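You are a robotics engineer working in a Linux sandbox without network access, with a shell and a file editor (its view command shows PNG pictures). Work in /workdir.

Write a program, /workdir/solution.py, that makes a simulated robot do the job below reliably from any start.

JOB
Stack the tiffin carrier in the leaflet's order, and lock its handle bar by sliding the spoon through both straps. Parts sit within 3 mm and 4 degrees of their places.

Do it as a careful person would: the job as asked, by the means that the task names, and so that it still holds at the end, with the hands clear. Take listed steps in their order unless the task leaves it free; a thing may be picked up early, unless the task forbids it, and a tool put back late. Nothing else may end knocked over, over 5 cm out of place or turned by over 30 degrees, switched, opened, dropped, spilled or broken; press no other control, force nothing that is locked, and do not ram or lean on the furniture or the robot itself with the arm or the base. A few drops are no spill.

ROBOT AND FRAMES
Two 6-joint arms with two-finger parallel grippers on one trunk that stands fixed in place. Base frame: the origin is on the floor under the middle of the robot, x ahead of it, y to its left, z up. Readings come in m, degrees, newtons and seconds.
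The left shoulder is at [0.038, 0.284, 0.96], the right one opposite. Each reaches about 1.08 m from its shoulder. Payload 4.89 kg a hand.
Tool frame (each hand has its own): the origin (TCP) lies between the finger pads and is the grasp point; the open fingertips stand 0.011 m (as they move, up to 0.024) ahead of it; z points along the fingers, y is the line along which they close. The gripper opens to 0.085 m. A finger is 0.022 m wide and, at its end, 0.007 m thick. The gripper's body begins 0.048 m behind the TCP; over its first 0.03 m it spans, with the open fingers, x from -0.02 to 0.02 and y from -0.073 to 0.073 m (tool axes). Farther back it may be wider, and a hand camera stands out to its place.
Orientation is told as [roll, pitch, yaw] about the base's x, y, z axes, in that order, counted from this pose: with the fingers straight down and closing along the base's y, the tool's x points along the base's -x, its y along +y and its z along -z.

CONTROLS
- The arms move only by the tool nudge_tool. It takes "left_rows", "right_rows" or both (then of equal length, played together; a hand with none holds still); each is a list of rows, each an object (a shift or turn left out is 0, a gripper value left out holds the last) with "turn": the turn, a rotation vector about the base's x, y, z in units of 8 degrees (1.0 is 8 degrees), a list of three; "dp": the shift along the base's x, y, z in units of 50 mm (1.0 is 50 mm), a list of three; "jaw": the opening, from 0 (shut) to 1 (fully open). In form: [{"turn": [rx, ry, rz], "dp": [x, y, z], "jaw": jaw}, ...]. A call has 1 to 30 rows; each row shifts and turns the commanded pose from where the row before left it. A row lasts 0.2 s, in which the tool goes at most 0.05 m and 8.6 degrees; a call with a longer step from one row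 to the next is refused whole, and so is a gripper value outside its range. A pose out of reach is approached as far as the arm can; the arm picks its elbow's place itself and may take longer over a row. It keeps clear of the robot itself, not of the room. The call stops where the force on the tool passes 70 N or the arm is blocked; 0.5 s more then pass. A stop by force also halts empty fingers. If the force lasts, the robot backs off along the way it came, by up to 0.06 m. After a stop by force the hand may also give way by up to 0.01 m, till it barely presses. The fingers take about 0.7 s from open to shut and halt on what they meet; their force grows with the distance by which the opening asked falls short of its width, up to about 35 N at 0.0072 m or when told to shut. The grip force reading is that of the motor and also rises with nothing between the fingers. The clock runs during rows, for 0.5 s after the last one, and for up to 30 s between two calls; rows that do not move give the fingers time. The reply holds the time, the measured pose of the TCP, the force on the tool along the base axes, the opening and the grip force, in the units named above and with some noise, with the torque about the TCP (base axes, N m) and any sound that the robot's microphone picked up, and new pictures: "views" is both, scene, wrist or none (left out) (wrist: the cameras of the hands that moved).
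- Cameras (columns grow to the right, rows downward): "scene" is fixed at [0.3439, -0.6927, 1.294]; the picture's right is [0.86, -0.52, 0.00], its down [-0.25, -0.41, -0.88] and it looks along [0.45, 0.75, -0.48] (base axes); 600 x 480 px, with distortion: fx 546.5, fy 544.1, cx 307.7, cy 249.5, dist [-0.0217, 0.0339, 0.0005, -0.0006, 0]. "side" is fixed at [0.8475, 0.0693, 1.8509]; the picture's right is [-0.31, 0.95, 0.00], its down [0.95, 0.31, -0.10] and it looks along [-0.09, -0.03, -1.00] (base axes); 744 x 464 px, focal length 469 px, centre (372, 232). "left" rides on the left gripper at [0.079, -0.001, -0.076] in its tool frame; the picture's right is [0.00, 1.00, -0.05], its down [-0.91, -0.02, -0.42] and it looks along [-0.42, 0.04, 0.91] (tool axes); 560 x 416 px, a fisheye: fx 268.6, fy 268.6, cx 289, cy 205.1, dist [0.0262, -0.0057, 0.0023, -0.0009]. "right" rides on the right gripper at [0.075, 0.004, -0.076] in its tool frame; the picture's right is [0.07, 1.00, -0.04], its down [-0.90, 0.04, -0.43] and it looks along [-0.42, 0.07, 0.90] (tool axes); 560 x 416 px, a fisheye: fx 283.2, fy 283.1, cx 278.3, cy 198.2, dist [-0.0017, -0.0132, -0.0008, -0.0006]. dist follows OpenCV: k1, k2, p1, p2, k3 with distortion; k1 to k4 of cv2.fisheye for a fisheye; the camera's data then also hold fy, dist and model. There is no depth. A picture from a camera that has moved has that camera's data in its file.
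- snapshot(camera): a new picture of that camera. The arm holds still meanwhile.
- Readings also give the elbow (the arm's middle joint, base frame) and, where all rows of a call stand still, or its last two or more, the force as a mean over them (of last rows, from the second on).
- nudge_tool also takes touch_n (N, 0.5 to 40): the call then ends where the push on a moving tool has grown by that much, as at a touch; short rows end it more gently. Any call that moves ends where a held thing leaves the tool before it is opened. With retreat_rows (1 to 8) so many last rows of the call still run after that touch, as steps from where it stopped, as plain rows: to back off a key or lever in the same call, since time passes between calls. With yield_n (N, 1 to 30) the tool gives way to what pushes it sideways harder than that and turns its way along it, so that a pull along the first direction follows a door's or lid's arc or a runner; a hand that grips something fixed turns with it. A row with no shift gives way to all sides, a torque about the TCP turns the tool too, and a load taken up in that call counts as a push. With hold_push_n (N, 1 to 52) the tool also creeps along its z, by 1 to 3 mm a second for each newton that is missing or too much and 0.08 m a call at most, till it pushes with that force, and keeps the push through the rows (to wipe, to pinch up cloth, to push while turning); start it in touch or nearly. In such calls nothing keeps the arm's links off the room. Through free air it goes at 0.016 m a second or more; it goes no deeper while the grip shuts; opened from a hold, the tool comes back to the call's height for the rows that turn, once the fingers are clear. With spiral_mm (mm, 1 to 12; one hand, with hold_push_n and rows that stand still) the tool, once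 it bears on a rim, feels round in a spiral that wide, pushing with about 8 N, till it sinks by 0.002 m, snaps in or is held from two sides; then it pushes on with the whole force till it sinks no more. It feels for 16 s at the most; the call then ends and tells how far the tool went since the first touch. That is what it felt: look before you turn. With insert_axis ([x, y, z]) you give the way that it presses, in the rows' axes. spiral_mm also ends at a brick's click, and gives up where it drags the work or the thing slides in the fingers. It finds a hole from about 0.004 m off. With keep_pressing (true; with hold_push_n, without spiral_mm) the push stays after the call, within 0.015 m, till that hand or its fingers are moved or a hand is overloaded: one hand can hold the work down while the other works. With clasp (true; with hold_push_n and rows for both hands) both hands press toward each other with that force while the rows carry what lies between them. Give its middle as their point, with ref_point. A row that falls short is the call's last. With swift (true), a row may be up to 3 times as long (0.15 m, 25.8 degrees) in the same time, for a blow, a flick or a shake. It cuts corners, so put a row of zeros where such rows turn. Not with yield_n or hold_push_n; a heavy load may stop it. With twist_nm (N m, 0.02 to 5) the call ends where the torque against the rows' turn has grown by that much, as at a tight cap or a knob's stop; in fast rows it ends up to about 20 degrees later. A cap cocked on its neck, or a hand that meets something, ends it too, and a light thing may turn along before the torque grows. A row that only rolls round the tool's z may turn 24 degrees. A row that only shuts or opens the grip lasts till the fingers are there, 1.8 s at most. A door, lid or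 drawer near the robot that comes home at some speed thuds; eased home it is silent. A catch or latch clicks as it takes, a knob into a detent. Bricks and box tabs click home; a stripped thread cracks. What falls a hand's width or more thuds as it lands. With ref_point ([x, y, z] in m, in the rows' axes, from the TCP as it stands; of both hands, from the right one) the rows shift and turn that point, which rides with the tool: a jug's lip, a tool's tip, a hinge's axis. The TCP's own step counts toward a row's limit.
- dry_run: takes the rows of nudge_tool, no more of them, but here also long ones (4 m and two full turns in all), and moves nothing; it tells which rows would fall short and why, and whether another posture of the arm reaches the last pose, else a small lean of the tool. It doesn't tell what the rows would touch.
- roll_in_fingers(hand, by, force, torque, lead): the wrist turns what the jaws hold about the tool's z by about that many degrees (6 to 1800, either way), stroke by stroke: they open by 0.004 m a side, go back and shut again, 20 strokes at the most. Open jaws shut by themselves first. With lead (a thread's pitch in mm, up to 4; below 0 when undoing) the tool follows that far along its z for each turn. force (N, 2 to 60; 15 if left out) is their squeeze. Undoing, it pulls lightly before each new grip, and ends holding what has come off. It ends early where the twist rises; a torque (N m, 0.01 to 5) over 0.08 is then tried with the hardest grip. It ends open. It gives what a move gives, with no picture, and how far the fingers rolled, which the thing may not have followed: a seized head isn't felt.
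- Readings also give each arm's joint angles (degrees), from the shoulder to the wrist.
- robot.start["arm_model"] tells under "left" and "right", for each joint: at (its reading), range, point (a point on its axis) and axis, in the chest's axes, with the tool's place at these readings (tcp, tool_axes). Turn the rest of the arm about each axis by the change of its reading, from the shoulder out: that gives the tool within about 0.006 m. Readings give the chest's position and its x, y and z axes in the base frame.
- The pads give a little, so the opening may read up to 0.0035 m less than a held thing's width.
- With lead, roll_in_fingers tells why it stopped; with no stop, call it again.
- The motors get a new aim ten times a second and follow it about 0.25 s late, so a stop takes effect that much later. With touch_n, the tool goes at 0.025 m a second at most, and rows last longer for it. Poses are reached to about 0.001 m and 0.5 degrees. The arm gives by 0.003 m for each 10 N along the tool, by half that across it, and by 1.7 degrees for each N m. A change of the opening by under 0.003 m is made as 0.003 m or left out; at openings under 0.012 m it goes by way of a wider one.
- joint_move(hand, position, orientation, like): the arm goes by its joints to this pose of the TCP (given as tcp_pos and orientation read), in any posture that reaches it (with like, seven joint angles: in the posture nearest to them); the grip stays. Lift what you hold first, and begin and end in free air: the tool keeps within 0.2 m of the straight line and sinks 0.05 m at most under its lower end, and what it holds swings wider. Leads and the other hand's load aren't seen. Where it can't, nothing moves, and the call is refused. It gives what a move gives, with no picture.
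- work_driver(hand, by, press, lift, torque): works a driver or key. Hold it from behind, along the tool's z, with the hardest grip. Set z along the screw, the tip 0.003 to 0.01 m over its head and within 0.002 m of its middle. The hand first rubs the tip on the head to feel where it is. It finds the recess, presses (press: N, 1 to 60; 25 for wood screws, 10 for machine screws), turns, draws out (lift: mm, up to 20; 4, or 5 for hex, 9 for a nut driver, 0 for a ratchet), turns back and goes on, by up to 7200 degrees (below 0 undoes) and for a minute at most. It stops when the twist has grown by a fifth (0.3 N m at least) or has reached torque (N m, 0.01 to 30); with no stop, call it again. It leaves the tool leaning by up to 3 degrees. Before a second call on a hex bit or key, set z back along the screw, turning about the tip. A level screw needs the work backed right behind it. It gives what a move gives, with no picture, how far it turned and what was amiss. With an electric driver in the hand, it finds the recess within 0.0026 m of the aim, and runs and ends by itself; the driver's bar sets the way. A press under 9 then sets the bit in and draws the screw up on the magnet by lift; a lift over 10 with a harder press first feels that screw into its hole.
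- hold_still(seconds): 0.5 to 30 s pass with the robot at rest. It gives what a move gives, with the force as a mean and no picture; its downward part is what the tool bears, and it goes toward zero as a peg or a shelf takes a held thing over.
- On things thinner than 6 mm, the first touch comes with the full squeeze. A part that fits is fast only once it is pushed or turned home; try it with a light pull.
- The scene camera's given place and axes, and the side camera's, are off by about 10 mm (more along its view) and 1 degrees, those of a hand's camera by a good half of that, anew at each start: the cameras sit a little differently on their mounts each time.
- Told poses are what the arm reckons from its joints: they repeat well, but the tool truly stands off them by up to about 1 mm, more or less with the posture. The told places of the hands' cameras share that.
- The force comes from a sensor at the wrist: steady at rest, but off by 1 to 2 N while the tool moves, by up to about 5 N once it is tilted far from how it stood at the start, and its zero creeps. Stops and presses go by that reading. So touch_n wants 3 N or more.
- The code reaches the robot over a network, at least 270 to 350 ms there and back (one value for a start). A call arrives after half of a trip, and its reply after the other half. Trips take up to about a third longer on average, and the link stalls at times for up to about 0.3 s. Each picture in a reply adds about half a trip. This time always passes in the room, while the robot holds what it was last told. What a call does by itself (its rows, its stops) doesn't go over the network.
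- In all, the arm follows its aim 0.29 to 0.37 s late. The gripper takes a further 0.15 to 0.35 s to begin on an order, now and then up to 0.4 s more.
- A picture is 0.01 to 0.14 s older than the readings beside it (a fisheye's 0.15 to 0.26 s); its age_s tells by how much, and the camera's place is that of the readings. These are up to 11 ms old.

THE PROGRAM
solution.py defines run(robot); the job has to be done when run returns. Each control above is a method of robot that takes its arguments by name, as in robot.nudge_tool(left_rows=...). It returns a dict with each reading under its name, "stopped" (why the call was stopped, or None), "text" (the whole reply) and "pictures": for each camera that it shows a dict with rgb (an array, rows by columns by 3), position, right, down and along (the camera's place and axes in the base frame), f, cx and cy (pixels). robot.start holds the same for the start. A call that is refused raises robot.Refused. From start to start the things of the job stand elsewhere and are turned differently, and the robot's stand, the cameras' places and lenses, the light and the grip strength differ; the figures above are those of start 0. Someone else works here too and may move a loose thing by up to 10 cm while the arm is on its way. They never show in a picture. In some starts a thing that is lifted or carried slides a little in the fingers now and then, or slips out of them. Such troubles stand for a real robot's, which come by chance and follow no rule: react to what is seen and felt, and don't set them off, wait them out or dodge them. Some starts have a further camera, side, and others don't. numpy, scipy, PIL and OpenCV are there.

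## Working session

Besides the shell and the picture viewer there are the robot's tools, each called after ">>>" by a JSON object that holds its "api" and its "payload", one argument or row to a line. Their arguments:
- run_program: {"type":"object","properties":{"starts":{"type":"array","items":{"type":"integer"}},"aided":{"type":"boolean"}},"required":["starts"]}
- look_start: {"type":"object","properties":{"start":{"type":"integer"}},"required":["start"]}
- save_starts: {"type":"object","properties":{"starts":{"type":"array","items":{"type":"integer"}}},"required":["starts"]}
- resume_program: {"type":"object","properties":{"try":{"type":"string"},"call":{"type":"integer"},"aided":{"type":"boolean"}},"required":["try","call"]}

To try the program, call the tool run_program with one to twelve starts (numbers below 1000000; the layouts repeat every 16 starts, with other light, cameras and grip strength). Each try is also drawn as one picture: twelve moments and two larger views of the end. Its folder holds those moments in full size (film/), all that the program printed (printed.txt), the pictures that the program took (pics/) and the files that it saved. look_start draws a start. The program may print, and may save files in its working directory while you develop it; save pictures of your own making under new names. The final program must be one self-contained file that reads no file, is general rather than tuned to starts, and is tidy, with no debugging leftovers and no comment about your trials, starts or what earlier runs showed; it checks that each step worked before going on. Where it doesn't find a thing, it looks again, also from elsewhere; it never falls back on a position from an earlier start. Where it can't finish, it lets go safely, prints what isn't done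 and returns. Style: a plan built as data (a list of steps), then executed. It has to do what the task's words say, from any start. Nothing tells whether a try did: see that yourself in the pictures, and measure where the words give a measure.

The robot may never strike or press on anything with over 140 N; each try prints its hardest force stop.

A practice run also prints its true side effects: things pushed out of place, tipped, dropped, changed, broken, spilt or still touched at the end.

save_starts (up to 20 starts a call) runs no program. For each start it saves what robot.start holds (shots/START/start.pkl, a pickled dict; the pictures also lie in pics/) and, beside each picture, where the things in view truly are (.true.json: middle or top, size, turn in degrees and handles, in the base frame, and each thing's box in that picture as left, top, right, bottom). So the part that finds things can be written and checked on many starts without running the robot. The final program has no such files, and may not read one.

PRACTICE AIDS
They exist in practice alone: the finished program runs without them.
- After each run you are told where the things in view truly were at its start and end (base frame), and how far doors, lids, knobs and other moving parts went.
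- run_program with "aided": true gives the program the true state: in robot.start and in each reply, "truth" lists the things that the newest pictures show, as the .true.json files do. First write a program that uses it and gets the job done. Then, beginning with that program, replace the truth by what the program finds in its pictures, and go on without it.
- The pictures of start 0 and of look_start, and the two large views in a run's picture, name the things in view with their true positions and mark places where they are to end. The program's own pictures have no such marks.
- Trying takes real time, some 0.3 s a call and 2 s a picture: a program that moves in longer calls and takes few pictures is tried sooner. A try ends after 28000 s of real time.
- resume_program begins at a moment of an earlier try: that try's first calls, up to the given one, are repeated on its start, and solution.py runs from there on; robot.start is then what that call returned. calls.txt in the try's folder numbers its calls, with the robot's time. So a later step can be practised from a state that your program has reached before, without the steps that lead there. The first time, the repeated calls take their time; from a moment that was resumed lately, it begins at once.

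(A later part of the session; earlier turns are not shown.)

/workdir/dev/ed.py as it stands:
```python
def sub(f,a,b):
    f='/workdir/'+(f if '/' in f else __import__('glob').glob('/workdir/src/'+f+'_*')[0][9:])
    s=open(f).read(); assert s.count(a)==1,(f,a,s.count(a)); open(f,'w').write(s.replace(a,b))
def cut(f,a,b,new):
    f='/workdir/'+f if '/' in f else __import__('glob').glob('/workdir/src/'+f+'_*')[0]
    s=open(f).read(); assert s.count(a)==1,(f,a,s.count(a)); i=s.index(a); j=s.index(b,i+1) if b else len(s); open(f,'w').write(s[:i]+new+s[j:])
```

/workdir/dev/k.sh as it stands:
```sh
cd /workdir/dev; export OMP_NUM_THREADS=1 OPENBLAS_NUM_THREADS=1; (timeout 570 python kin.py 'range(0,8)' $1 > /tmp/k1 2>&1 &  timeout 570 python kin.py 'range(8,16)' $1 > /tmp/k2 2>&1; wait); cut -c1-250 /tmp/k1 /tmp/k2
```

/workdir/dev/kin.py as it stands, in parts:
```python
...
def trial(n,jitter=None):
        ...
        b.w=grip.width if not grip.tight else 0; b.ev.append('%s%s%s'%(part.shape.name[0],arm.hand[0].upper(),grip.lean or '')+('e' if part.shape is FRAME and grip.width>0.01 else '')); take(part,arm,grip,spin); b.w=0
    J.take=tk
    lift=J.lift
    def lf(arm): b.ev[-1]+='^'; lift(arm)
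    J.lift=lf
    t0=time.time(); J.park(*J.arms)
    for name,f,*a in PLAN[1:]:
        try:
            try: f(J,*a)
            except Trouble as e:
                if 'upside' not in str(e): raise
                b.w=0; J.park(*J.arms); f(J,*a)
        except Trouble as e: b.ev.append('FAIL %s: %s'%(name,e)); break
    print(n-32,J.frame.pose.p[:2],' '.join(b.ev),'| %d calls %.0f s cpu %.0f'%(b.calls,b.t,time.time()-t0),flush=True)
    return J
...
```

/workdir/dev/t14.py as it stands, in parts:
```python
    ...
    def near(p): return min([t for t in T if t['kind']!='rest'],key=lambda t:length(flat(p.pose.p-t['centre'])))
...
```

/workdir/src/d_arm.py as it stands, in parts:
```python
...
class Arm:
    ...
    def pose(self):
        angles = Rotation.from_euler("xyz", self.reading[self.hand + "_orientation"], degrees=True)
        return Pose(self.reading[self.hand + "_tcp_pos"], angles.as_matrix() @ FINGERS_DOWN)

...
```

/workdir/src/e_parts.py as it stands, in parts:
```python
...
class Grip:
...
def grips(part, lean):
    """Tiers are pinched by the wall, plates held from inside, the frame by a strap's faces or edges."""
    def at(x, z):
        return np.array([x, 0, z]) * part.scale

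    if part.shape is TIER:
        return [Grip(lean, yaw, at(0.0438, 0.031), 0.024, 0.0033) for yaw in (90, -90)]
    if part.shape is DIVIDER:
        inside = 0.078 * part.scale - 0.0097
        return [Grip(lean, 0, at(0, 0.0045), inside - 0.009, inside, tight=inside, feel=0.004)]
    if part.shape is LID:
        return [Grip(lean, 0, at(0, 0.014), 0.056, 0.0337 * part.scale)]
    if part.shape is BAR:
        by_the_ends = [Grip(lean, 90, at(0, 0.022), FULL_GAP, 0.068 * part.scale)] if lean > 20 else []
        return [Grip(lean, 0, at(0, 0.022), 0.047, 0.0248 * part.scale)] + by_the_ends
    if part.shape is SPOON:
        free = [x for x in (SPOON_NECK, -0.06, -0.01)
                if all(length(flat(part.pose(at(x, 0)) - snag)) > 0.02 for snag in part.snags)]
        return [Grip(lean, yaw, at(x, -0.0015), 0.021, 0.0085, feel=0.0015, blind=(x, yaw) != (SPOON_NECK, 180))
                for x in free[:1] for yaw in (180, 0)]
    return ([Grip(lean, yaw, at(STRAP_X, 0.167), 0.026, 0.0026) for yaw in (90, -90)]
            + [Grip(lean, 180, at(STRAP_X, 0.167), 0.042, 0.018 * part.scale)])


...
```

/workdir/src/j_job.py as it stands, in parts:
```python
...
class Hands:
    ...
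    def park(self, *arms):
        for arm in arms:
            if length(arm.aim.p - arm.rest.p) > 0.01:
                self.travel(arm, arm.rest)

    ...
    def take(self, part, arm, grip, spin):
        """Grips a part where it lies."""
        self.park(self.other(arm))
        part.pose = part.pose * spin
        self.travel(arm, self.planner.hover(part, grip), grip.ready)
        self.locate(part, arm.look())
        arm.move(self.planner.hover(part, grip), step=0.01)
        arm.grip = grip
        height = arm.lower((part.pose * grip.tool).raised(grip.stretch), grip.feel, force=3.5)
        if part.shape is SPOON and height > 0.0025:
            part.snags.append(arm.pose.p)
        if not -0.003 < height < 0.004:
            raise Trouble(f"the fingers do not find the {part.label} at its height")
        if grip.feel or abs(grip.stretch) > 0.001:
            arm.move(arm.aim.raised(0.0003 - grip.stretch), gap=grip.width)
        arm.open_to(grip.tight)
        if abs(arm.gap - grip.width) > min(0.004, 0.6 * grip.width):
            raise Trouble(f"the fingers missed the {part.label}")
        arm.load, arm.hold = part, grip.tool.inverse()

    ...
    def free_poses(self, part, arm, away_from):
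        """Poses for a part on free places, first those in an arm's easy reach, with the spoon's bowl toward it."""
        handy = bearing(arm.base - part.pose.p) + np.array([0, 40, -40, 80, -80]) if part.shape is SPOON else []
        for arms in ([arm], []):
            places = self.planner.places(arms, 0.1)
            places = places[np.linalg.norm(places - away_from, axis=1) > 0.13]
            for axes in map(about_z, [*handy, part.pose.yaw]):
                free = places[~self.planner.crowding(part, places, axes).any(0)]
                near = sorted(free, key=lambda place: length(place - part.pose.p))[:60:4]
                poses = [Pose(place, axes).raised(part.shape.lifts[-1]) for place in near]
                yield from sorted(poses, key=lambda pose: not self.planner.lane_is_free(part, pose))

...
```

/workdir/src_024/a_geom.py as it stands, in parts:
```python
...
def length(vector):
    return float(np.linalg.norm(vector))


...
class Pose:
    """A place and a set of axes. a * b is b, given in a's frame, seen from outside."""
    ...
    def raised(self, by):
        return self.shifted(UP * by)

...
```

>>> {"api": "run_program", "payload": {
  "starts": [279,284,294,291,298,301],
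  "aided": true
}}

```text
start 279: the program ran to its end; ended at 1026 s after 416 calls; force stops 0; side effects: none; picture: runs/033_start279/film.png
truly, at the start (base frame, m): tiffin carrier frame middle [0.724, -0.031, 0.846], turned 99.0 degrees; tomato rice tier middle [0.728, 0.123, 0.767], turned -17.0 degrees; divider plate middle [0.858, 0.046, 0.75], turned 97.0 degrees; lemon rice tier middle [0.691, 0.31, 0.767], turned -108.0 degrees; divider plate middle [0.899, 0.224, 0.75], turned 42.0 degrees; green beans tier middle [0.667, -0.276, 0.767], turned 103.0 degrees; divider plate middle [0.89, -0.076, 0.75], turned -37.0 degrees; curd rice tier middle [0.758, -0.18, 0.767], turned 0.0 degrees; tiffin carrier lid middle [0.925, -0.204, 0.757], turned 11.0 degrees; handle bar middle [0.769, 0.439, 0.762], turned -80.0 degrees; locking spoon middle [0.73, -0.396, 0.766], turned -162.0 degrees
truly, at the end (base frame, m): tiffin carrier frame middle [0.724, -0.031, 0.846], turned 99.0 degrees; tomato rice tier middle [0.725, -0.031, 0.77], turned -24.0 degrees; divider plate middle [0.725, -0.032, 0.789], turned 91.0 degrees; lemon rice tier middle [0.726, -0.031, 0.809], turned -173.0 degrees; divider plate middle [0.725, -0.031, 0.867], turned 6.0 degrees; green beans tier middle [0.724, -0.031, 0.847], turned -173.0 degrees; divider plate middle [0.725, -0.031, 0.828], turned 2.0 degrees; curd rice tier middle [0.725, -0.031, 0.886], turned 83.0 degrees; tiffin carrier lid middle [0.724, -0.031, 0.914], turned 81.0 degrees; handle bar middle [0.725, -0.031, 0.944], turned -81.0 degrees; locking spoon middle [0.728, -0.047, 0.931], turned -81.0 degrees; wooden spoon rest middle [0.73, -0.39, 0.755], turned -162.0 degrees
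Could not slide the spoon through both straps: the spoon was upside down and had to be turned over first.
Could not slide the spoon through both straps: the spoon was upside down and had to be turned over first.
The tiffin carrier is stacked and locked.

start 284: the program ran to its end; ended at 910 s after 366 calls; force stops 0; side effects: tiffin spoon is still touched; picture: runs/033_start284/film.png
truly, at the start (base frame, m): tiffin carrier frame middle [0.849, -0.073, 0.835], turned -70.0 degrees; tomato rice tier middle [0.736, 0.04, 0.757], turned -19.0 degrees; divider plate middle [0.882, 0.063, 0.74], turned 53.0 degrees; lemon rice tier middle [0.703, -0.218, 0.757], turned 177.0 degrees; divider plate middle [0.919, 0.242, 0.74], turned -50.0 degrees; green beans tier middle [0.765, -0.383, 0.757], turned -13.0 degrees; divider plate middle [0.843, -0.206, 0.74], turned -115.0 degrees; curd rice tier middle [0.765, 0.216, 0.757], turned 67.0 degrees; tiffin carrier lid middle [0.917, -0.376, 0.747], turned -77.0 degrees; handle bar middle [0.737, 0.368, 0.752], turned 134.0 degrees; locking spoon middle [0.796, -0.516, 0.758], turned -158.0 degrees; wooden spoon rest middle [0.802, -0.514, 0.746], turned -175.0 degrees
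truly, at the end (base frame, m): tiffin carrier frame middle [0.742, -0.09, 0.835], turned -90.0 degrees; tomato rice tier middle [0.743, -0.091, 0.76], turned -18.0 degrees; divider plate middle [0.742, -0.091, 0.817], turned 38.0 degrees; lemon rice tier middle [0.743, -0.091, 0.798], turned -154.0 degrees; divider plate middle [0.743, -0.09, 0.856], turned -96.0 degrees; green beans tier middle [0.743, -0.09, 0.837], turned 76.0 degrees; divider plate middle [0.743, -0.092, 0.779], turned -84.0 degrees; curd rice tier middle [0.744, -0.091, 0.875], turned 5.0 degrees; tiffin carrier lid middle [0.743, -0.09, 0.903], turned -3.0 degrees; handle bar middle [0.743, -0.09, 0.933], turned 90.0 degrees; locking spoon middle [0.481, -0.36, 1.06], turned -180.0 degrees
Could not slide the spoon through both straps: the spoon was upside down and had to be turned over first.
Could not slide the spoon through both straps: the spoon does not lie in the straps.
Could not slide the spoon through both straps: there is no free place for the spoon.
Could not look everything over again: there is no free place for the spoon.
Could not look everything over again: there is no free place for the spoon.
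Could not look everything over again: there is no free place for the spoon.
Could not empty the hands: there is no free place for the spoon.
Not done: slide the spoon through both straps; push the spoon home.

start 294: the program ran to its end; ended at 1097 s after 429 calls; force stops 0; side effects: tiffin spoon is still touched; picture: runs/033_start294/film.png
truly, at the start (base frame, m): tiffin carrier frame middle [0.915, 0.117, 0.842], turned 174.0 degrees; tomato rice tier middle [0.805, -0.029, 0.765], turned -135.0 degrees; divider plate middle [0.721, 0.289, 0.748], turned -86.0 degrees; lemon rice tier middle [0.661, 0.113, 0.765], turned 87.0 degrees; divider plate middle [0.89, 0.346, 0.748], turned -122.0 degrees; green beans tier middle [0.821, -0.428, 0.765], turned 48.0 degrees; divider plate middle [0.927, -0.082, 0.748], turned -107.0 degrees; curd rice tier middle [0.651, 0.469, 0.765], turned -22.0 degrees; tiffin carrier lid middle [0.907, -0.199, 0.755], turned 118.0 degrees; handle bar middle [0.883, 0.463, 0.76], turned -2.0 degrees; locking spoon middle [0.725, -0.246, 0.764], turned -148.0 degrees; wooden spoon rest middle [0.732, -0.243, 0.753], turned -166.0 degrees
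truly, at the end (base frame, m): tiffin carrier frame middle [0.69, -0.009, 0.842], turned 91.0 degrees; tomato rice tier middle [0.691, -0.01, 0.768], turned 0.0 degrees; divider plate middle [0.69, -0.009, 0.825], turned -114.0 degrees; lemon rice tier middle [0.691, -0.009, 0.806], turned 73.0 degrees; divider plate middle [0.691, -0.009, 0.863], turned 179.0 degrees; green beans tier middle [0.691, -0.01, 0.844], turned 147.0 degrees; divider plate middle [0.691, -0.009, 0.787], turned -120.0 degrees; curd rice tier middle [0.691, -0.009, 0.882], turned -95.0 degrees; tiffin carrier lid middle [0.69, -0.008, 0.909], turned 180.0 degrees; handle bar middle [0.691, -0.009, 0.938], turned -89.0 degrees; locking spoon middle [0.479, -0.361, 1.064], turned -180.0 degrees; wooden spoon rest middle [0.732, -0.243, 0.753], turned -166.0 degrees
Could not stack the first divider plate: the fingers do not find the divider plate at its height.
Could not slide the spoon through both straps: the fingers missed the spoon.
Could not slide the spoon through both straps: the spoon was upside down and had to be turned over first.
Could not slide the spoon through both straps: there is no free place for the spoon.
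Could not look everything over again: there is no free place for the spoon.
Could not look everything over again: there is no free place for the spoon.
Could not look everything over again: there is no free place for the spoon.
Could not empty the hands: there is no free place for the spoon.
Not done: slide the spoon through both straps; push the spoon home.

start 291: the program ran to its end; ended at 1107 s after 453 calls; force stops 0; side effects: none; picture: runs/033_start291/film.png
truly, at the start (base frame, m): tiffin carrier frame middle [0.717, 0.094, 0.843], turned -90.0 degrees; tomato rice tier middle [0.743, 0.423, 0.767], turned -148.0 degrees; divider plate middle [0.885, 0.267, 0.75], turned 17.0 degrees; lemon rice tier middle [0.733, -0.126, 0.767], turned 172.0 degrees; divider plate middle [0.915, 0.385, 0.75], turned -86.0 degrees; green beans tier middle [0.695, 0.298, 0.767], turned 107.0 degrees; divider plate middle [0.887, -0.101, 0.75], turned -86.0 degrees; curd rice tier middle [0.878, 0.069, 0.767], turned 168.0 degrees; tiffin carrier lid middle [0.971, -0.228, 0.757], turned -99.0 degrees; handle bar middle [1.022, 0.508, 0.762], turned -60.0 degrees; locking spoon middle [0.812, -0.333, 0.767], turned 150.0 degrees; wooden spoon rest middle [0.815, -0.336, 0.756], turned 135.0 degrees
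truly, at the end (base frame, m): tiffin carrier frame middle [0.717, 0.094, 0.843], turned -90.0 degrees; tomato rice tier middle [0.717, 0.094, 0.77], turned 108.0 degrees; divider plate middle [0.717, 0.095, 0.788], turned -13.0 degrees; lemon rice tier middle [0.718, 0.095, 0.807], turned -127.0 degrees; divider plate middle [0.716, 0.094, 0.864], turned -150.0 degrees; green beans tier middle [0.717, 0.094, 0.845], turned 32.0 degrees; divider plate middle [0.717, 0.095, 0.826], turned -57.0 degrees; curd rice tier middle [0.717, 0.094, 0.883], turned 94.0 degrees; tiffin carrier lid middle [0.717, 0.095, 0.91], turned -40.0 degrees; handle bar middle [0.718, 0.094, 0.939], turned -90.0 degrees; locking spoon middle [0.717, 0.11, 0.926], turned 89.0 degrees
Could not stack the first divider plate: the fingers do not find the divider plate at its height.
Could not slide the spoon through both straps: the spoon was upside down and had to be turned over first.
Could not slide the spoon through both straps: the spoon was upside down and had to be turned over first.
The tiffin carrier is stacked and locked.

start 298: the program ran to its end; ended at 1111 s after 461 calls; force stops 0; side effects: none; picture: runs/033_start298/film.png
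truly, at the start (base frame, m): tiffin carrier frame middle [0.911, 0.044, 0.846], turned -146.0 degrees; tomato rice tier middle [0.699, -0.073, 0.767], turned 4.0 degrees; divider plate middle [0.857, 0.223, 0.749], turned -80.0 degrees; lemon rice tier middle [0.652, 0.253, 0.767], turned 176.0 degrees; divider plate middle [0.877, 0.415, 0.749], turned 175.0 degrees; green beans tier middle [0.684, 0.114, 0.767], turned -171.0 degrees; divider plate middle [0.853, -0.129, 0.749], turned -126.0 degrees; curd rice tier middle [0.685, -0.224, 0.767], turned -87.0 degrees; tiffin carrier lid middle [0.817, -0.279, 0.756], turned 84.0 degrees; handle bar middle [0.757, 0.498, 0.762], turned 91.0 degrees; locking spoon middle [0.885, -0.363, 0.767], turned -172.0 degrees; wooden spoon rest middle [0.887, -0.362, 0.755], turned -172.0 degrees
truly, at the end (base frame, m): tiffin carrier frame middle [0.788, 0.01, 0.846], turned -90.0 degrees; tomato rice tier middle [0.788, 0.011, 0.77], turned 64.0 degrees; divider plate middle [0.788, 0.01, 0.828], turned -110.0 degrees; lemon rice tier middle [0.789, 0.01, 0.809], turned 102.0 degrees; divider plate middle [0.789, 0.01, 0.867], turned 115.0 degrees; green beans tier middle [0.789, 0.009, 0.848], turned 128.0 degrees; divider plate middle [0.789, 0.01, 0.789], turned -96.0 degrees; curd rice tier middle [0.789, 0.01, 0.887], turned -27.0 degrees; tiffin carrier lid middle [0.789, 0.011, 0.915], turned 144.0 degrees; handle bar middle [0.789, 0.009, 0.945], turned -90.0 degrees; locking spoon middle [0.789, 0.025, 0.932], turned 90.0 degrees
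Could not put the handle bar over the straps: the handle bar slipped out of the fingers.
Could not slide the spoon through both straps: the spoon was upside down and had to be turned over first.
Could not slide the spoon through both straps: the spoon was upside down and had to be turned over first.
The tiffin carrier is stacked and locked.

start 301: the program ran to its end; ended at 1412 s after 587 calls; force stops 0; side effects: none; picture: runs/033_start301/film.png
truly, at the start (base frame, m): tiffin carrier frame middle [0.754, 0.057, 0.837], turned -17.0 degrees; tomato rice tier middle [0.751, 0.405, 0.762], turned 166.0 degrees; divider plate middle [0.92, 0.17, 0.746], turned 133.0 degrees; lemon rice tier middle [0.803, -0.093, 0.762], turned 121.0 degrees; divider plate middle [0.937, 0.441, 0.746], turned 7.0 degrees; green beans tier middle [0.715, 0.235, 0.762], turned -72.0 degrees; divider plate middle [0.953, -0.075, 0.746], turned 149.0 degrees; curd rice tier middle [0.801, -0.224, 0.762], turned 143.0 degrees; tiffin carrier lid middle [0.917, -0.247, 0.752], turned -60.0 degrees; handle bar middle [0.813, 0.535, 0.757], turned 17.0 degrees; locking spoon middle [0.908, -0.338, 0.764], turned 92.0 degrees; wooden spoon rest middle [0.936, -0.334, 0.752], turned 173.0 degrees
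truly, at the end (base frame, m): tiffin carrier frame middle [0.772, 0.059, 0.837], turned -88.0 degrees; tomato rice tier middle [0.772, 0.059, 0.765], turned 80.0 degrees; divider plate middle [0.772, 0.059, 0.783], turned 105.0 degrees; lemon rice tier middle [0.773, 0.06, 0.802], turned 137.0 degrees; divider plate middle [0.772, 0.059, 0.857], turned -50.0 degrees; green beans tier middle [0.772, 0.059, 0.839], turned -143.0 degrees; divider plate middle [0.773, 0.059, 0.82], turned -180.0 degrees; curd rice tier middle [0.772, 0.061, 0.876], turned -155.0 degrees; tiffin carrier lid middle [0.771, 0.06, 0.902], turned -26.0 degrees; handle bar middle [0.772, 0.059, 0.931], turned -87.0 degrees; locking spoon middle [0.771, 0.073, 0.918], turned 94.0 degrees
Could not stack the fourth tier: the tier is not where it was.
Could not put on the lid: the spoon slipped out of the fingers.
Could not slide the spoon through both straps: the spoon was upside down and had to be turned over first.
Could not slide the spoon through both straps: the spoon was upside down and had to be turned over first.
Could not slide the spoon through both straps: the spoon was upside down and had to be turned over first.
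The tiffin carrier is stacked and locked.
```

```bash
cd /workdir; grep -c LEANT runs/033*/log.txt; grep -B5 -m1 "missed" runs/033_start294/log.txt | cut -c1-170; sed -n '/missed/,$p' runs/033_start294/log.txt | sed -n 5,22p | cut -c1-150; grep -m1 -B4 "not lie in the straps" runs/033_start284/log.txt | cut -c1-150; grep -B8 -m1 "spoon slipped" runs/033_start301/log.txt | cut -c1-150
```

```text
runs/033_start279/log.txt:0
runs/033_start284/log.txt:0
runs/033_start291/log.txt:0
runs/033_start294/log.txt:0
runs/033_start298/log.txt:0
runs/033_start301/log.txt:0
  746   fit78 follow_pile frame [79] sup 0.66 moved [-0.5 -0.7 0.0] [0.0 0.0 0.5] err [0.8 -0.4 1.0] yaw 2.0 tilt 0.0/0
  746 take spoon right lean0 
  750   fit79 locate spoon [80] sup 0.83 moved [-0.3 0.1 -0.5] [0.0 0.0 -1.2] err [-0.3 0.1 1.5] yaw -0.2 tilt 0.0/0
  757   lower False [-0.0 -0.1 -0.7] F [0.2, 0.1, -0.4]
  760   open_to 0.0 [-1.4, 0.0, 5.1]
  760   TROUBLE take the fingers missed the spoon
  764 overview 
  829   fit80 follow_pile frame [93] sup 0.65 moved [0.1 0.2 0.0] [0.0 0.0 -0.1] err [1.0 -0.2 1.0] yaw 1.9 tilt 0.0/0
  829 thread_spoon
  838   fit81 follow_pile frame [94] sup 0.64 moved [-0.1 0.1 0.0] [0.0 0.0 0.4] err [0.9 -0.1 1.0] yaw 2.2 tilt 0.0/0
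  838 take spoon right lean0 
  842   fit82 locate spoon [95] sup 0.85 moved [1.6 0.6 -0.5] [0.0 0.0 -1.0] err [0.1 0.6 1.5] yaw 0.0 tilt 0.0/0
  848   lower False [0.2 0.1 -1.3] F [0.0, 0.6, -0.7]
  852   open_to 8.6 [-0.5, -0.3, -0.9]
  857   fit83 check_length spoon [96] sup 0.75 moved [0.0 1.1 -2.3] [0.0 0.0 0.0] err [-0.1 2.0 -4.1] yaw 0.1 tilt 0.1/1
  863   upside False [0.61 0.87] 97 err [-0.1 2.0 -1.8] yaw 0.1 tilt 0.1/1
  863 turn_over right
  868   meeting [640.0 160.0 1024.0][0.4 0.9 -0.0][-0.0 -0.0 -1.0]
  901   open_to 8.6 [0.7, 2.6, -4.0]
  925   lower True [0.1 -0.2 2.2] F [-1.4, 0.9, -1.5]
  925 let_go left
  929   TROUBLE thread_spoon the spoon was upside down and had to be turned over first
  929 recover
  929 overview 
  726   fit77 follow_pile frame [79] sup 0.68 moved [0.1 -0.0 0.0] [0.0 0.0 -0.3] err [1.3 0.2 0.9] yaw -2.1 tilt 0.0/0
  726 thread_spoon
  746   fit78 follow_pile frame [80] sup 0.77 moved [0.7 0.4 0.0] [0.0 0.0 1.0] err [2.0 0.6 0.9] yaw -1.0 tilt 0.0/0
  746   fit79 measure_spoon spoon [80] sup 0.17 moved [-0.3 4.7 0.0] [0.0 0.0 -0.2] err [26.2 -95.7 180.4] yaw -49.2 tilt 0.0/180
  746   TROUBLE thread_spoon the spoon does not lie in the straps
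  569   is_seated True [-0.8 1.8 -0.2]
  569 stack lid
  569 relocate spoon 
  569 take spoon right lean0 
  574   fit63 locate spoon [70] sup 0.73 moved [-0.8 -0.1 -0.3] [0.0 0.0 -0.4] err [-0.8 -1.1 -1.9] yaw 0.6 tilt 0.0/1
  580   lower True [0.1 0.5 0.8] F [-0.8, 0.3, 0.4]
  583   open_to 8.4 [-0.9, 0.0, 0.1]
  585   STOP right stopped in row 5 (right hand): the held thing left the tool; the commanded pose is now the measured one [] [-1.1, 0.0, -0.3]
  585   TROUBLE relocate the spoon slipped out of the fingers
```

```bash
cd /workdir/dev; cat > e7.py <<'E'
from ed import *
sub('e','at(x, -0.0015)','at(x, -0.0025)')
sub('j','height > 0.0025:','height > 0.003:')
sub('j','if not -0.003 < height < 0.004:','if not -0.003 < height < 0.0045:')
sub('j','''                near = sorted(free, key=lambda place: length(place - part.pose.p))[:60:4]
                poses = [Pose(place, axes).raised(part.shape.lifts[-1]) for place in near]
''','''                near = sorted(free, key=lambda place: length(place - part.pose.p))
                poses = [Pose(place, axes).raised(part.shape.lifts[-1]) for place in near[:60:4] + near[60::60]]
''')
sub('j','axis=1) > 0.13]','axis=1) > 0.085 + part.shape.radius]')
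E
python e7.py; grep -n "flips\|upside" kin.py; python - <<'E'
from ed import *
sub('dev/kin.py','''            try: f(J,*a)
            except Trouble as e:
                if 'upside' not in str(e): raise
                b.w=0; J.park(*J.arms); f(J,*a)
''','''            for _ in range(9):
                try: f(J,*a); break
                except Trouble as e:
                    if 'upside' not in str(e): raise
                    b.w=0; J.park(*J.arms)
''')
E
FLIP=2 sh k.sh | grep -v -e Warn -e "^  " | sed 's/\] \[[^^]*//g' | cut -c1-220
```

```text
46:    flips=iter([True]*int(os.environ.get('FLIP',0))+[False]*9); iud=J.is_upside_down
48:    J.is_upside_down=lambda a:(iud(a),next(flips))[1]
71:                if 'upside' not in str(e): raise
0 [0.75 0.07] fL tL^ dL^ tR^ dL^ tR^ dL^ tL^ lR8^ hL^ sR^ MEET [0.68 0.24 0.28^ sL^ MEET [0.68 0.24 0.28^ sL^ | 232 calls 550 s cpu 52
1 [0.76 0.05] tL fL tR^ dR^ tL^ dL^ tL^ dL^ tR^ lR^ hL^ sR^ MEET [ 0.68 -0.16  0.28^ sR^ MEET [ 0.68 -0.16  0.28^ sR^ | 237 calls 542 s cpu 60
2 [0.74 0.09] fLe tR^ dL^ tL^ dR^ tL^ dL^ tR^ lR^ hL^ sR^ MEET [ 0.68 -0.08  0.28^ sR^ MEET [ 0.68 -0.08  0.28^ sR^ | 232 calls 540 s cpu 53
3 [0.717 0.094] tL^ dL^ tR^ dR^ tL^ dL^ tL^ lR8^ hL24^ sR^ MEET [0.64 0.24 0.28^ sL^ MEET [0.64 0.32 0.28^ sR^ | 221 calls 520 s cpu 55
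4 [0.72 0.11] fL^ tR^ dL^ tL^ dL^ tL^ dR8^ tL^ lR^ hL^ sR^ MEET [0.64 0.24 0.28^ sL^ MEET [0.64 0.32 0.28^ sR^ | 232 calls 544 s cpu 55
5 [ 0.78 -0.04] fL8e tR^ dR^ tR^ dL^ tL^ dL^ tL^ lR^ hL^ sR^ MEET [ 0.68 -0.24  0.28^ sR^ MEET [ 0.68 -0.24  0.28^ sR^ | 231 calls 543 s cpu 54
6 [ 0.72 -0.1 ] fLe^ tR^ dR8 dR^ tL^ dL^ tR^ dL^ tL^ lR^ hL^ sR^ MEET [0.64 0.08 0.28^ sL^ MEET [0.64 0.16 0.28^ sL^ | 246 calls 572 s cpu 55
7 [ 0.724 -0.031] tL^ dL^ tL^ dR^ tR^ dL^ tR^ lR^ hL^ sR^ MEET [ 0.64 -0.24  0.28^ sL^ MEET [ 0.64 -0.24  0.28^ sR^ | 222 calls 530 s cpu 56
8 [0.75 0.07] tL fL tR^ dR^ tL^ dL^ tR^ dL^ tL^ lR16^ hL^ sR^ MEET [ 0.68 -0.16  0.28^ sL^ MEET [0.68 0.24 0.28^ sR^ | 244 calls 564 s cpu 65
9 [0.79 0.01] fL tL^ dR^ tL^ dL^ tL^ dL^ tR^ lR^ hL^ sR^ MEET [ 0.68 -0.08  0.28^ sR^ MEET [ 0.68 -0.08  0.28^ sR^ | 228 calls 531 s cpu 56
10 [0.79 0.01] fL16 tR^ dR^ tL^ dL^ tL^ dL^ tR^ lR^ hL^ sR^ MEET [0.68 0.24 0.28^ sL^ MEET [0.68 0.24 0.28^ sL^ | 232 calls 548 s cpu 55
11 [0.8 0. ] fRe tR^ dL^ tL^ dR^ tL^ dL8^ tR^ lR^ hL^ sR^ MEET [ 0.68 -0.08  0.28^ sR^ MEET [ 0.68 -0.08  0.28^ sR^ | 232 calls 552 s cpu 58
12 [ 0.74 -0.09] fR tL^ dR^ tR^ dL^ tR^ dL^ tL^ lR^ hL^ sR^ MEET [ 0.64 -0.16  0.28^ sL^ MEET [0.68 0.08 0.28^ sR^ | 232 calls 536 s cpu 58
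13 [0.78 0.03] fLe tL^ dL^ tR^ dR16 dR^ tL^ dL^ tR^ sR^ lR^ hL^ sR^ MEET [0.68 0.24 0.28^ sL^ MEET [0.68 0.24 0.28^ sR^ | 255 calls 586 s cpu 59
14 [0.76 0.05] fL tR^ dR8 dR^ tL^ dL^ tL^ dL^ tR^ lR^ hL^ sR^ MEET [0.68 0.24 0.28^ sL^ MEET [0.68 0.24 0.28^ sL^ | 242 calls 560 s cpu 58
15 [0.8 0. ] fRe tR^ dL8 dL^ tR^ dL^ tR^ dR^ tL^ lR^ hL^ sR^ MEET [ 0.68 -0.16  0.28^ sR^ MEET [ 0.68 -0.16  0.28^ sR^ | 244 calls 561 s cpu 54
```

```bash
cd /workdir; (cat src/*.py dev/trace.py; echo "FORCE_FLIP = 1") > solution.py; python -c "import solution"; awk 'length>120' src/*.py; cd dev; sh k.sh '[2,6]' | grep -c . ; grep -h -e FAIL -e REACH /tmp/k1 /tmp/k2 | cut -c1-250
```

```text
32
```

>>> {"api": "run_program", "payload": {
  "starts": [284,294,311],
  "aided": true
}}

```text
start 284: the program ran to its end; ended at 1084 s after 455 calls; force stops 0; side effects: none; picture: runs/034_start284/film.png
truly, at the start (base frame, m): tiffin carrier frame middle [0.849, -0.073, 0.835], turned -70.0 degrees; tomato rice tier middle [0.736, 0.04, 0.757], turned -19.0 degrees; divider plate middle [0.882, 0.063, 0.74], turned 53.0 degrees; lemon rice tier middle [0.703, -0.218, 0.757], turned 177.0 degrees; divider plate middle [0.919, 0.242, 0.74], turned -50.0 degrees; green beans tier middle [0.765, -0.383, 0.757], turned -13.0 degrees; divider plate middle [0.843, -0.206, 0.74], turned -115.0 degrees; curd rice tier middle [0.765, 0.216, 0.757], turned 67.0 degrees; tiffin carrier lid middle [0.917, -0.376, 0.747], turned -77.0 degrees; handle bar middle [0.737, 0.368, 0.752], turned 134.0 degrees; locking spoon middle [0.796, -0.516, 0.758], turned -158.0 degrees; wooden spoon rest middle [0.802, -0.514, 0.746], turned -175.0 degrees
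truly, at the end (base frame, m): tiffin carrier frame middle [0.74, -0.09, 0.835], turned -90.0 degrees; tomato rice tier middle [0.741, -0.09, 0.76], turned -18.0 degrees; divider plate middle [0.741, -0.09, 0.817], turned 36.0 degrees; lemon rice tier middle [0.741, -0.091, 0.798], turned -109.0 degrees; divider plate middle [0.741, -0.09, 0.856], turned -96.0 degrees; green beans tier middle [0.741, -0.09, 0.837], turned 76.0 degrees; divider plate middle [0.742, -0.09, 0.779], turned -85.0 degrees; curd rice tier middle [0.741, -0.09, 0.875], turned 7.0 degrees; tiffin carrier lid middle [0.74, -0.089, 0.903], turned -3.0 degrees; handle bar middle [0.742, -0.09, 0.933], turned 90.0 degrees; locking spoon middle [0.74, -0.104, 0.919], turned -90.0 degrees
Could not stack the second tier: the tier is not where it was.
Could not slide the spoon through both straps: the spoon was upside down and had to be turned over first.
Could not slide the spoon through both straps: the spoon was upside down and had to be turned over first.
The tiffin carrier is stacked and locked.

start 294: the program ran to its end; ended at 1103 s after 443 calls; force stops 0; side effects: none; picture: runs/034_start294/film.png
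truly, at the start (base frame, m): tiffin carrier frame middle [0.915, 0.117, 0.842], turned 174.0 degrees; tomato rice tier middle [0.805, -0.029, 0.765], turned -135.0 degrees; divider plate middle [0.721, 0.289, 0.748], turned -86.0 degrees; lemon rice tier middle [0.661, 0.113, 0.765], turned 87.0 degrees; divider plate middle [0.89, 0.346, 0.748], turned -122.0 degrees; green beans tier middle [0.821, -0.428, 0.765], turned 48.0 degrees; divider plate middle [0.927, -0.082, 0.748], turned -107.0 degrees; curd rice tier middle [0.651, 0.469, 0.765], turned -22.0 degrees; tiffin carrier lid middle [0.907, -0.199, 0.755], turned 118.0 degrees; handle bar middle [0.883, 0.463, 0.76], turned -2.0 degrees; locking spoon middle [0.725, -0.246, 0.764], turned -148.0 degrees; wooden spoon rest middle [0.732, -0.243, 0.753], turned -166.0 degrees
truly, at the end (base frame, m): tiffin carrier frame middle [0.69, -0.006, 0.842], turned 91.0 degrees; tomato rice tier middle [0.69, -0.006, 0.768], turned -121.0 degrees; divider plate middle [0.691, -0.007, 0.825], turned -115.0 degrees; lemon rice tier middle [0.691, -0.007, 0.806], turned 73.0 degrees; divider plate middle [0.692, -0.007, 0.862], turned 177.0 degrees; green beans tier middle [0.692, -0.008, 0.844], turned 148.0 degrees; divider plate middle [0.691, -0.006, 0.787], turned -91.0 degrees; curd rice tier middle [0.691, -0.006, 0.882], turned -95.0 degrees; tiffin carrier lid middle [0.69, -0.005, 0.909], turned 180.0 degrees; handle bar middle [0.691, -0.006, 0.938], turned -88.0 degrees; locking spoon middle [0.691, -0.022, 0.925], turned -88.0 degrees; wooden spoon rest middle [0.735, -0.248, 0.753], turned -166.0 degrees
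Could not slide the spoon through both straps: the spoon was upside down and had to be turned over first.
Could not slide the spoon through both straps: the spoon was upside down and had to be turned over first.
The tiffin carrier is stacked and locked.

start 311: the program ran to its end; ended at 1142 s after 474 calls; force stops 0; side effects: none; picture: runs/034_start311/film.png
truly, at the start (base frame, m): tiffin carrier frame middle [0.724, -0.031, 0.846], turned 99.0 degrees; tomato rice tier middle [0.728, 0.124, 0.767], turned -17.0 degrees; divider plate middle [0.858, 0.047, 0.75], turned 98.0 degrees; lemon rice tier middle [0.691, 0.31, 0.767], turned -108.0 degrees; divider plate middle [0.899, 0.225, 0.75], turned 42.0 degrees; green beans tier middle [0.667, -0.276, 0.767], turned 103.0 degrees; divider plate middle [0.89, -0.076, 0.75], turned -37.0 degrees; curd rice tier middle [0.758, -0.18, 0.767], turned 0.0 degrees; tiffin carrier lid middle [0.925, -0.204, 0.757], turned 11.0 degrees; handle bar middle [0.769, 0.44, 0.762], turned -80.0 degrees; locking spoon middle [0.73, -0.396, 0.766], turned -162.0 degrees; wooden spoon rest middle [0.732, -0.395, 0.755], turned -162.0 degrees
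truly, at the end (base frame, m): tiffin carrier frame middle [0.724, -0.031, 0.846], turned 99.0 degrees; tomato rice tier middle [0.724, -0.031, 0.77], turned -22.0 degrees; divider plate middle [0.725, -0.031, 0.789], turned 91.0 degrees; lemon rice tier middle [0.725, -0.03, 0.809], turned -173.0 degrees; divider plate middle [0.725, -0.031, 0.867], turned 6.0 degrees; green beans tier middle [0.725, -0.03, 0.848], turned -173.0 degrees; divider plate middle [0.725, -0.03, 0.828], turned -13.0 degrees; curd rice tier middle [0.725, -0.03, 0.887], turned 82.0 degrees; tiffin carrier lid middle [0.725, -0.029, 0.915], turned 95.0 degrees; handle bar middle [0.725, -0.03, 0.945], turned -81.0 degrees; locking spoon middle [0.728, -0.047, 0.931], turned -82.0 degrees; wooden spoon rest middle [0.732, -0.396, 0.755], turned -162.0 degrees
Could not put on the lid: the lid slipped out of the fingers.
Could not slide the spoon through both straps: the spoon was upside down and had to be turned over first.
Could not slide the spoon through both straps: the spoon was upside down and had to be turned over first.
The tiffin carrier is stacked and locked.
```

```bash
cd /workdir; grep -c LEANT runs/034*/log.txt; cat src/*.py > solution.py; rm -rf src_035; cp -r src src_035; python -c "import solution"; python -m pyflakes solution.py 2>&1 | head; python - <<'E'
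import ast,re
s=open('/workdir/solution.py').read(); t=ast.parse(s)
names=set()
for n in ast.walk(t):
    if isinstance(n,(ast.FunctionDef,ast.ClassDef)): names.add(n.name)
    if isinstance(n,ast.Name) and isinstance(n.ctx,ast.Store): names.add(n.id)
    if isinstance(n,ast.Attribute) and isinstance(n.ctx,ast.Store): names.add(n.attr)
    if isinstance(n,ast.alias): names.add(n.asname or n.name)
print([n for n in names if len(re.findall(r'\b'+re.escape(n)+r'\b',s))<2])
print(re.findall(r'.*(?:truth|open\(|pickle|start \d|trial).*',s))
E
cat src/a_geom.py src/f_chart.py
```

```text
runs/034_start284/log.txt:0
runs/034_start294/log.txt:0
runs/034_start311/log.txt:0
python3.13: No module named pyflakes
['__add__', '__getitem__', '__mul__', '__call__']
[]
"""Stacks a tiffin carrier in its leaflet's order and locks the handle bar with the spoon.

The two hand cameras find the parts by their rims and read the order of the tiers from the leaflet.
Each part is measured where it lies, in the fingers and in its seat, and is lowered by touch.
The steps are listed in PLAN, at the end. After a step that fails, the table is looked over anew.
"""

import functools
import itertools

import cv2
import numpy as np
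from scipy import fft, ndimage, optimize
from scipy.sparse import csgraph
from scipy.spatial.distance import cdist
from scipy.spatial.transform import Rotation

HANDS = ("left", "right")
UP = np.array([0.0, 0.0, 1.0])
FINGERS_DOWN = np.diag([-1.0, 1.0, -1.0])
FULL_GAP = 0.085


# ---------------------------------------------------------------- geometry

def turn(vector):
    """Rotation matrix of a rotation vector in radians."""
    return cv2.Rodrigues(np.asarray(vector, float).reshape(3, 1))[0]


def turn_vector(matrix):
    return Rotation.from_matrix(matrix).as_rotvec()


def about_z(degrees):
    return turn(UP * np.radians(degrees))


def heading(degrees):
    """Level unit vector."""
    return about_z(degrees)[:, 0]


def bearing(vector):
    return float(np.degrees(np.arctan2(vector[1], vector[0])))


def wrap(degrees, period=360.0):
    return (degrees + period / 2) % period - period / 2


def length(vector):
    return float(np.linalg.norm(vector))


def flat(vector):
    return np.array([vector[0], vector[1], 0.0])


class Pose:
    """A place and a set of axes. a * b is b, given in a's frame, seen from outside."""

    def __init__(self, p=(0.0, 0.0, 0.0), R=None):
        self.p = np.array(p, float)
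        self.R = np.eye(3) if R is None else np.array(R, float)

    def __mul__(self, other):
        return Pose(self.p + self.R @ other.p, self.R @ other.R)

    def __call__(self, points):
        return np.asarray(points, float) @ self.R.T + self.p

    def inverse(self):
        return Pose(-self.R.T @ self.p, self.R.T)

    def shifted(self, vector):
        return Pose(self.p + vector, self.R)

    def raised(self, by):
        return self.shifted(UP * by)

    def at_height(self, z):
        return Pose([self.p[0], self.p[1], z], self.R)

    def nudged(self, change):
        """Shifted by change[:3] and turned on the spot by change[3:]."""
        return Pose(self.p + change[:3], turn(change[3:6]) @ self.R)

    def towards(self, other, share):
        return self.nudged(share * self.change_to(other))

    def change_to(self, other):
        return np.concatenate([other.p - self.p, turn_vector(other.R @ self.R.T)])

    def angle_to(self, other):
        return float(np.degrees(length(self.change_to(other)[3:])))

    @property
    def yaw(self):
        return bearing(self.R[:, 0])


def tool_axes(yaw, lean=0.0):
    """Fingers down, the camera looking toward yaw; lean swings the fingers that way too."""
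    return about_z(yaw) @ turn([0, -np.radians(lean), 0]) @ FINGERS_DOWN


def tip_reach(gap):
    """How far the fingertips stand ahead of the TCP at this opening."""
    link = 0.05715
    return 0.0247 - link + np.sqrt(link ** 2 - (gap / 2 - 0.006) ** 2)


def box_points(xs, ys, zs):
    return np.array(list(itertools.product(xs, ys, zs)), float)


class Solid:
    """A box, or an upright cylinder, about the origin of a pose."""

    def __init__(self, pose, half, cylinder=False):
        self.pose, self.half, self.cylinder = pose, np.asarray(half, float), cylinder

    def distance(self, points):
        local = np.abs((points - self.pose.p) @ self.pose.R)
        if self.cylinder:
            over = np.stack([np.hypot(local[..., 0], local[..., 1]), local[..., 2]], -1) - self.half[1:]
        else:
            over = local - self.half
        return np.linalg.norm(np.maximum(over, 0), axis=-1) + np.minimum(over.max(-1), 0)

    def skin(self):
        """Points that outline the solid."""
        if self.cylinder:
            return self.pose([heading(a) * self.half + UP * self.half * z for a in range(0, 360, 15) for z in (-1, 1)])
        return self.pose(box_points(*(np.linspace(-half, half, 2 + int(half / 0.01)) for half in self.half)))

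    def hides(self, eye, points):
        """Whether the lines of sight pass through the solid, more than just by its skin."""
        half = self.half - np.minimum(0.0007, self.half / 3)
        start, way = (eye - self.pose.p) @ self.pose.R, (points - eye) @ self.pose.R + 1e-12
        ends = np.sort([(-half - start) / way, (half - start) / way], axis=0)
        enter, leave = ends[0].max(1), ends[1].min(1)
        if self.cylinder:
            square = (way[:, :2] ** 2).sum(1)
            middle = -(way[:, :2] @ start[:2]) / square
            span = np.sqrt(np.maximum(middle ** 2 + (half[0] ** 2 - start[:2] @ start[:2]) / square, 0))
            enter, leave = np.maximum(enter, middle - span), np.minimum(leave, middle + span)
        return np.maximum(enter, 0) < np.minimum(leave, 1)


def clusters(points, reach, least=3):
    """Index lists of points that lie together, the largest group first."""
    near = np.linalg.norm(points[:, None] - points[None], axis=2) < reach
    groups = []
    while near.sum(1).max(initial=0) >= least:
        groups.append(np.flatnonzero(near[near.sum(1).argmax()]))
        near[groups[-1]], near[:, groups[-1]] = False, False
    return groups


# ---------------------------------------------------------------- searching the table

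class Chart:
    """A grid over the table, on which pictures are laid flat and searched for rims.

    A sided chart takes only the edges where pale metal ends, the other kind any change of colour.
    """

    def __init__(self, middle, half_sizes, cell=0.0015, sided=True):
        self.cell, self.power = cell, 1 if sided else 2
        self.channels = np.float32([[-0.6], [0], [1]] if sided else 0.8 * np.eye(3))
        self.size = tuple(fft.next_fast_len(int(2 * half / cell)) for half in half_sizes)
        axes = [middle[k] + (np.arange(n) - n / 2) * cell for k, n in enumerate(self.size)]
        self.grid = np.stack(np.meshgrid(*axes, [0.0], indexing="ij"), -1)[:, :, 0].astype(np.float32)

    def edges(self, views, z):
        """Spectrum of the edges' directions, averaged over the views, at height z."""
        total, weights = 0, 0.02
        for view in views:
            points = self.grid + UP * z
            pixels = view.project(points)
            log = np.atleast_3d(cv2.GaussianBlur(sample(view.log, pixels) @ self.channels, (0, 0), 0.8))
            fall = -(np.gradient(log, axis=0) + 1j * np.gradient(log, axis=1))
            fall /= np.sqrt((np.abs(fall) ** 2).sum(2, keepdims=True) + 0.02 ** 2)
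            steep = (view.eye.p[2] - z) / np.linalg.norm(points - view.eye.p, axis=2)
            weight = view.shows(pixels) * np.clip(2 * steep - 1, 0, 1)
            total, weights = total + weight * (fall ** self.power).sum(2), weights + weight
        return fft.fft2((total / weights).astype(np.complex64))

    def match(self, edges, rim):
        """For every cell, how well the rim fits there, from -1 to 1."""
        template = np.zeros(self.size, np.complex64)
        cells = np.round(rim.points[:, :2] / self.cell).astype(int)
        np.add.at(template, tuple(-cells.T), (rim.outward[:, 0] - 1j * rim.outward[:, 1]) ** self.power / len(cells))
        return fft.ifft2(edges * fft.fft2(template)).real

    def peaks(self, edges, rims, least, apart=0.06):
        """(score, place, index of the rim) for the best fits, the best first."""
        best, index = np.full(self.size, -1, np.float32), np.zeros(self.size, int)
        for k, rim in enumerate(rims):
            score = self.match(edges, rim)
            index[score > best] = k
            best = np.maximum(best, score)
        found = []
        while best.max() > least:
            cell = np.unravel_index(best.argmax(), self.size)
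            found.append((float(best[cell]), self.grid[cell].astype(float), int(index[cell])))
            cv2.circle(best, (int(cell[1]), int(cell[0])), int(apart / self.cell), -1, -1)
        return found
```

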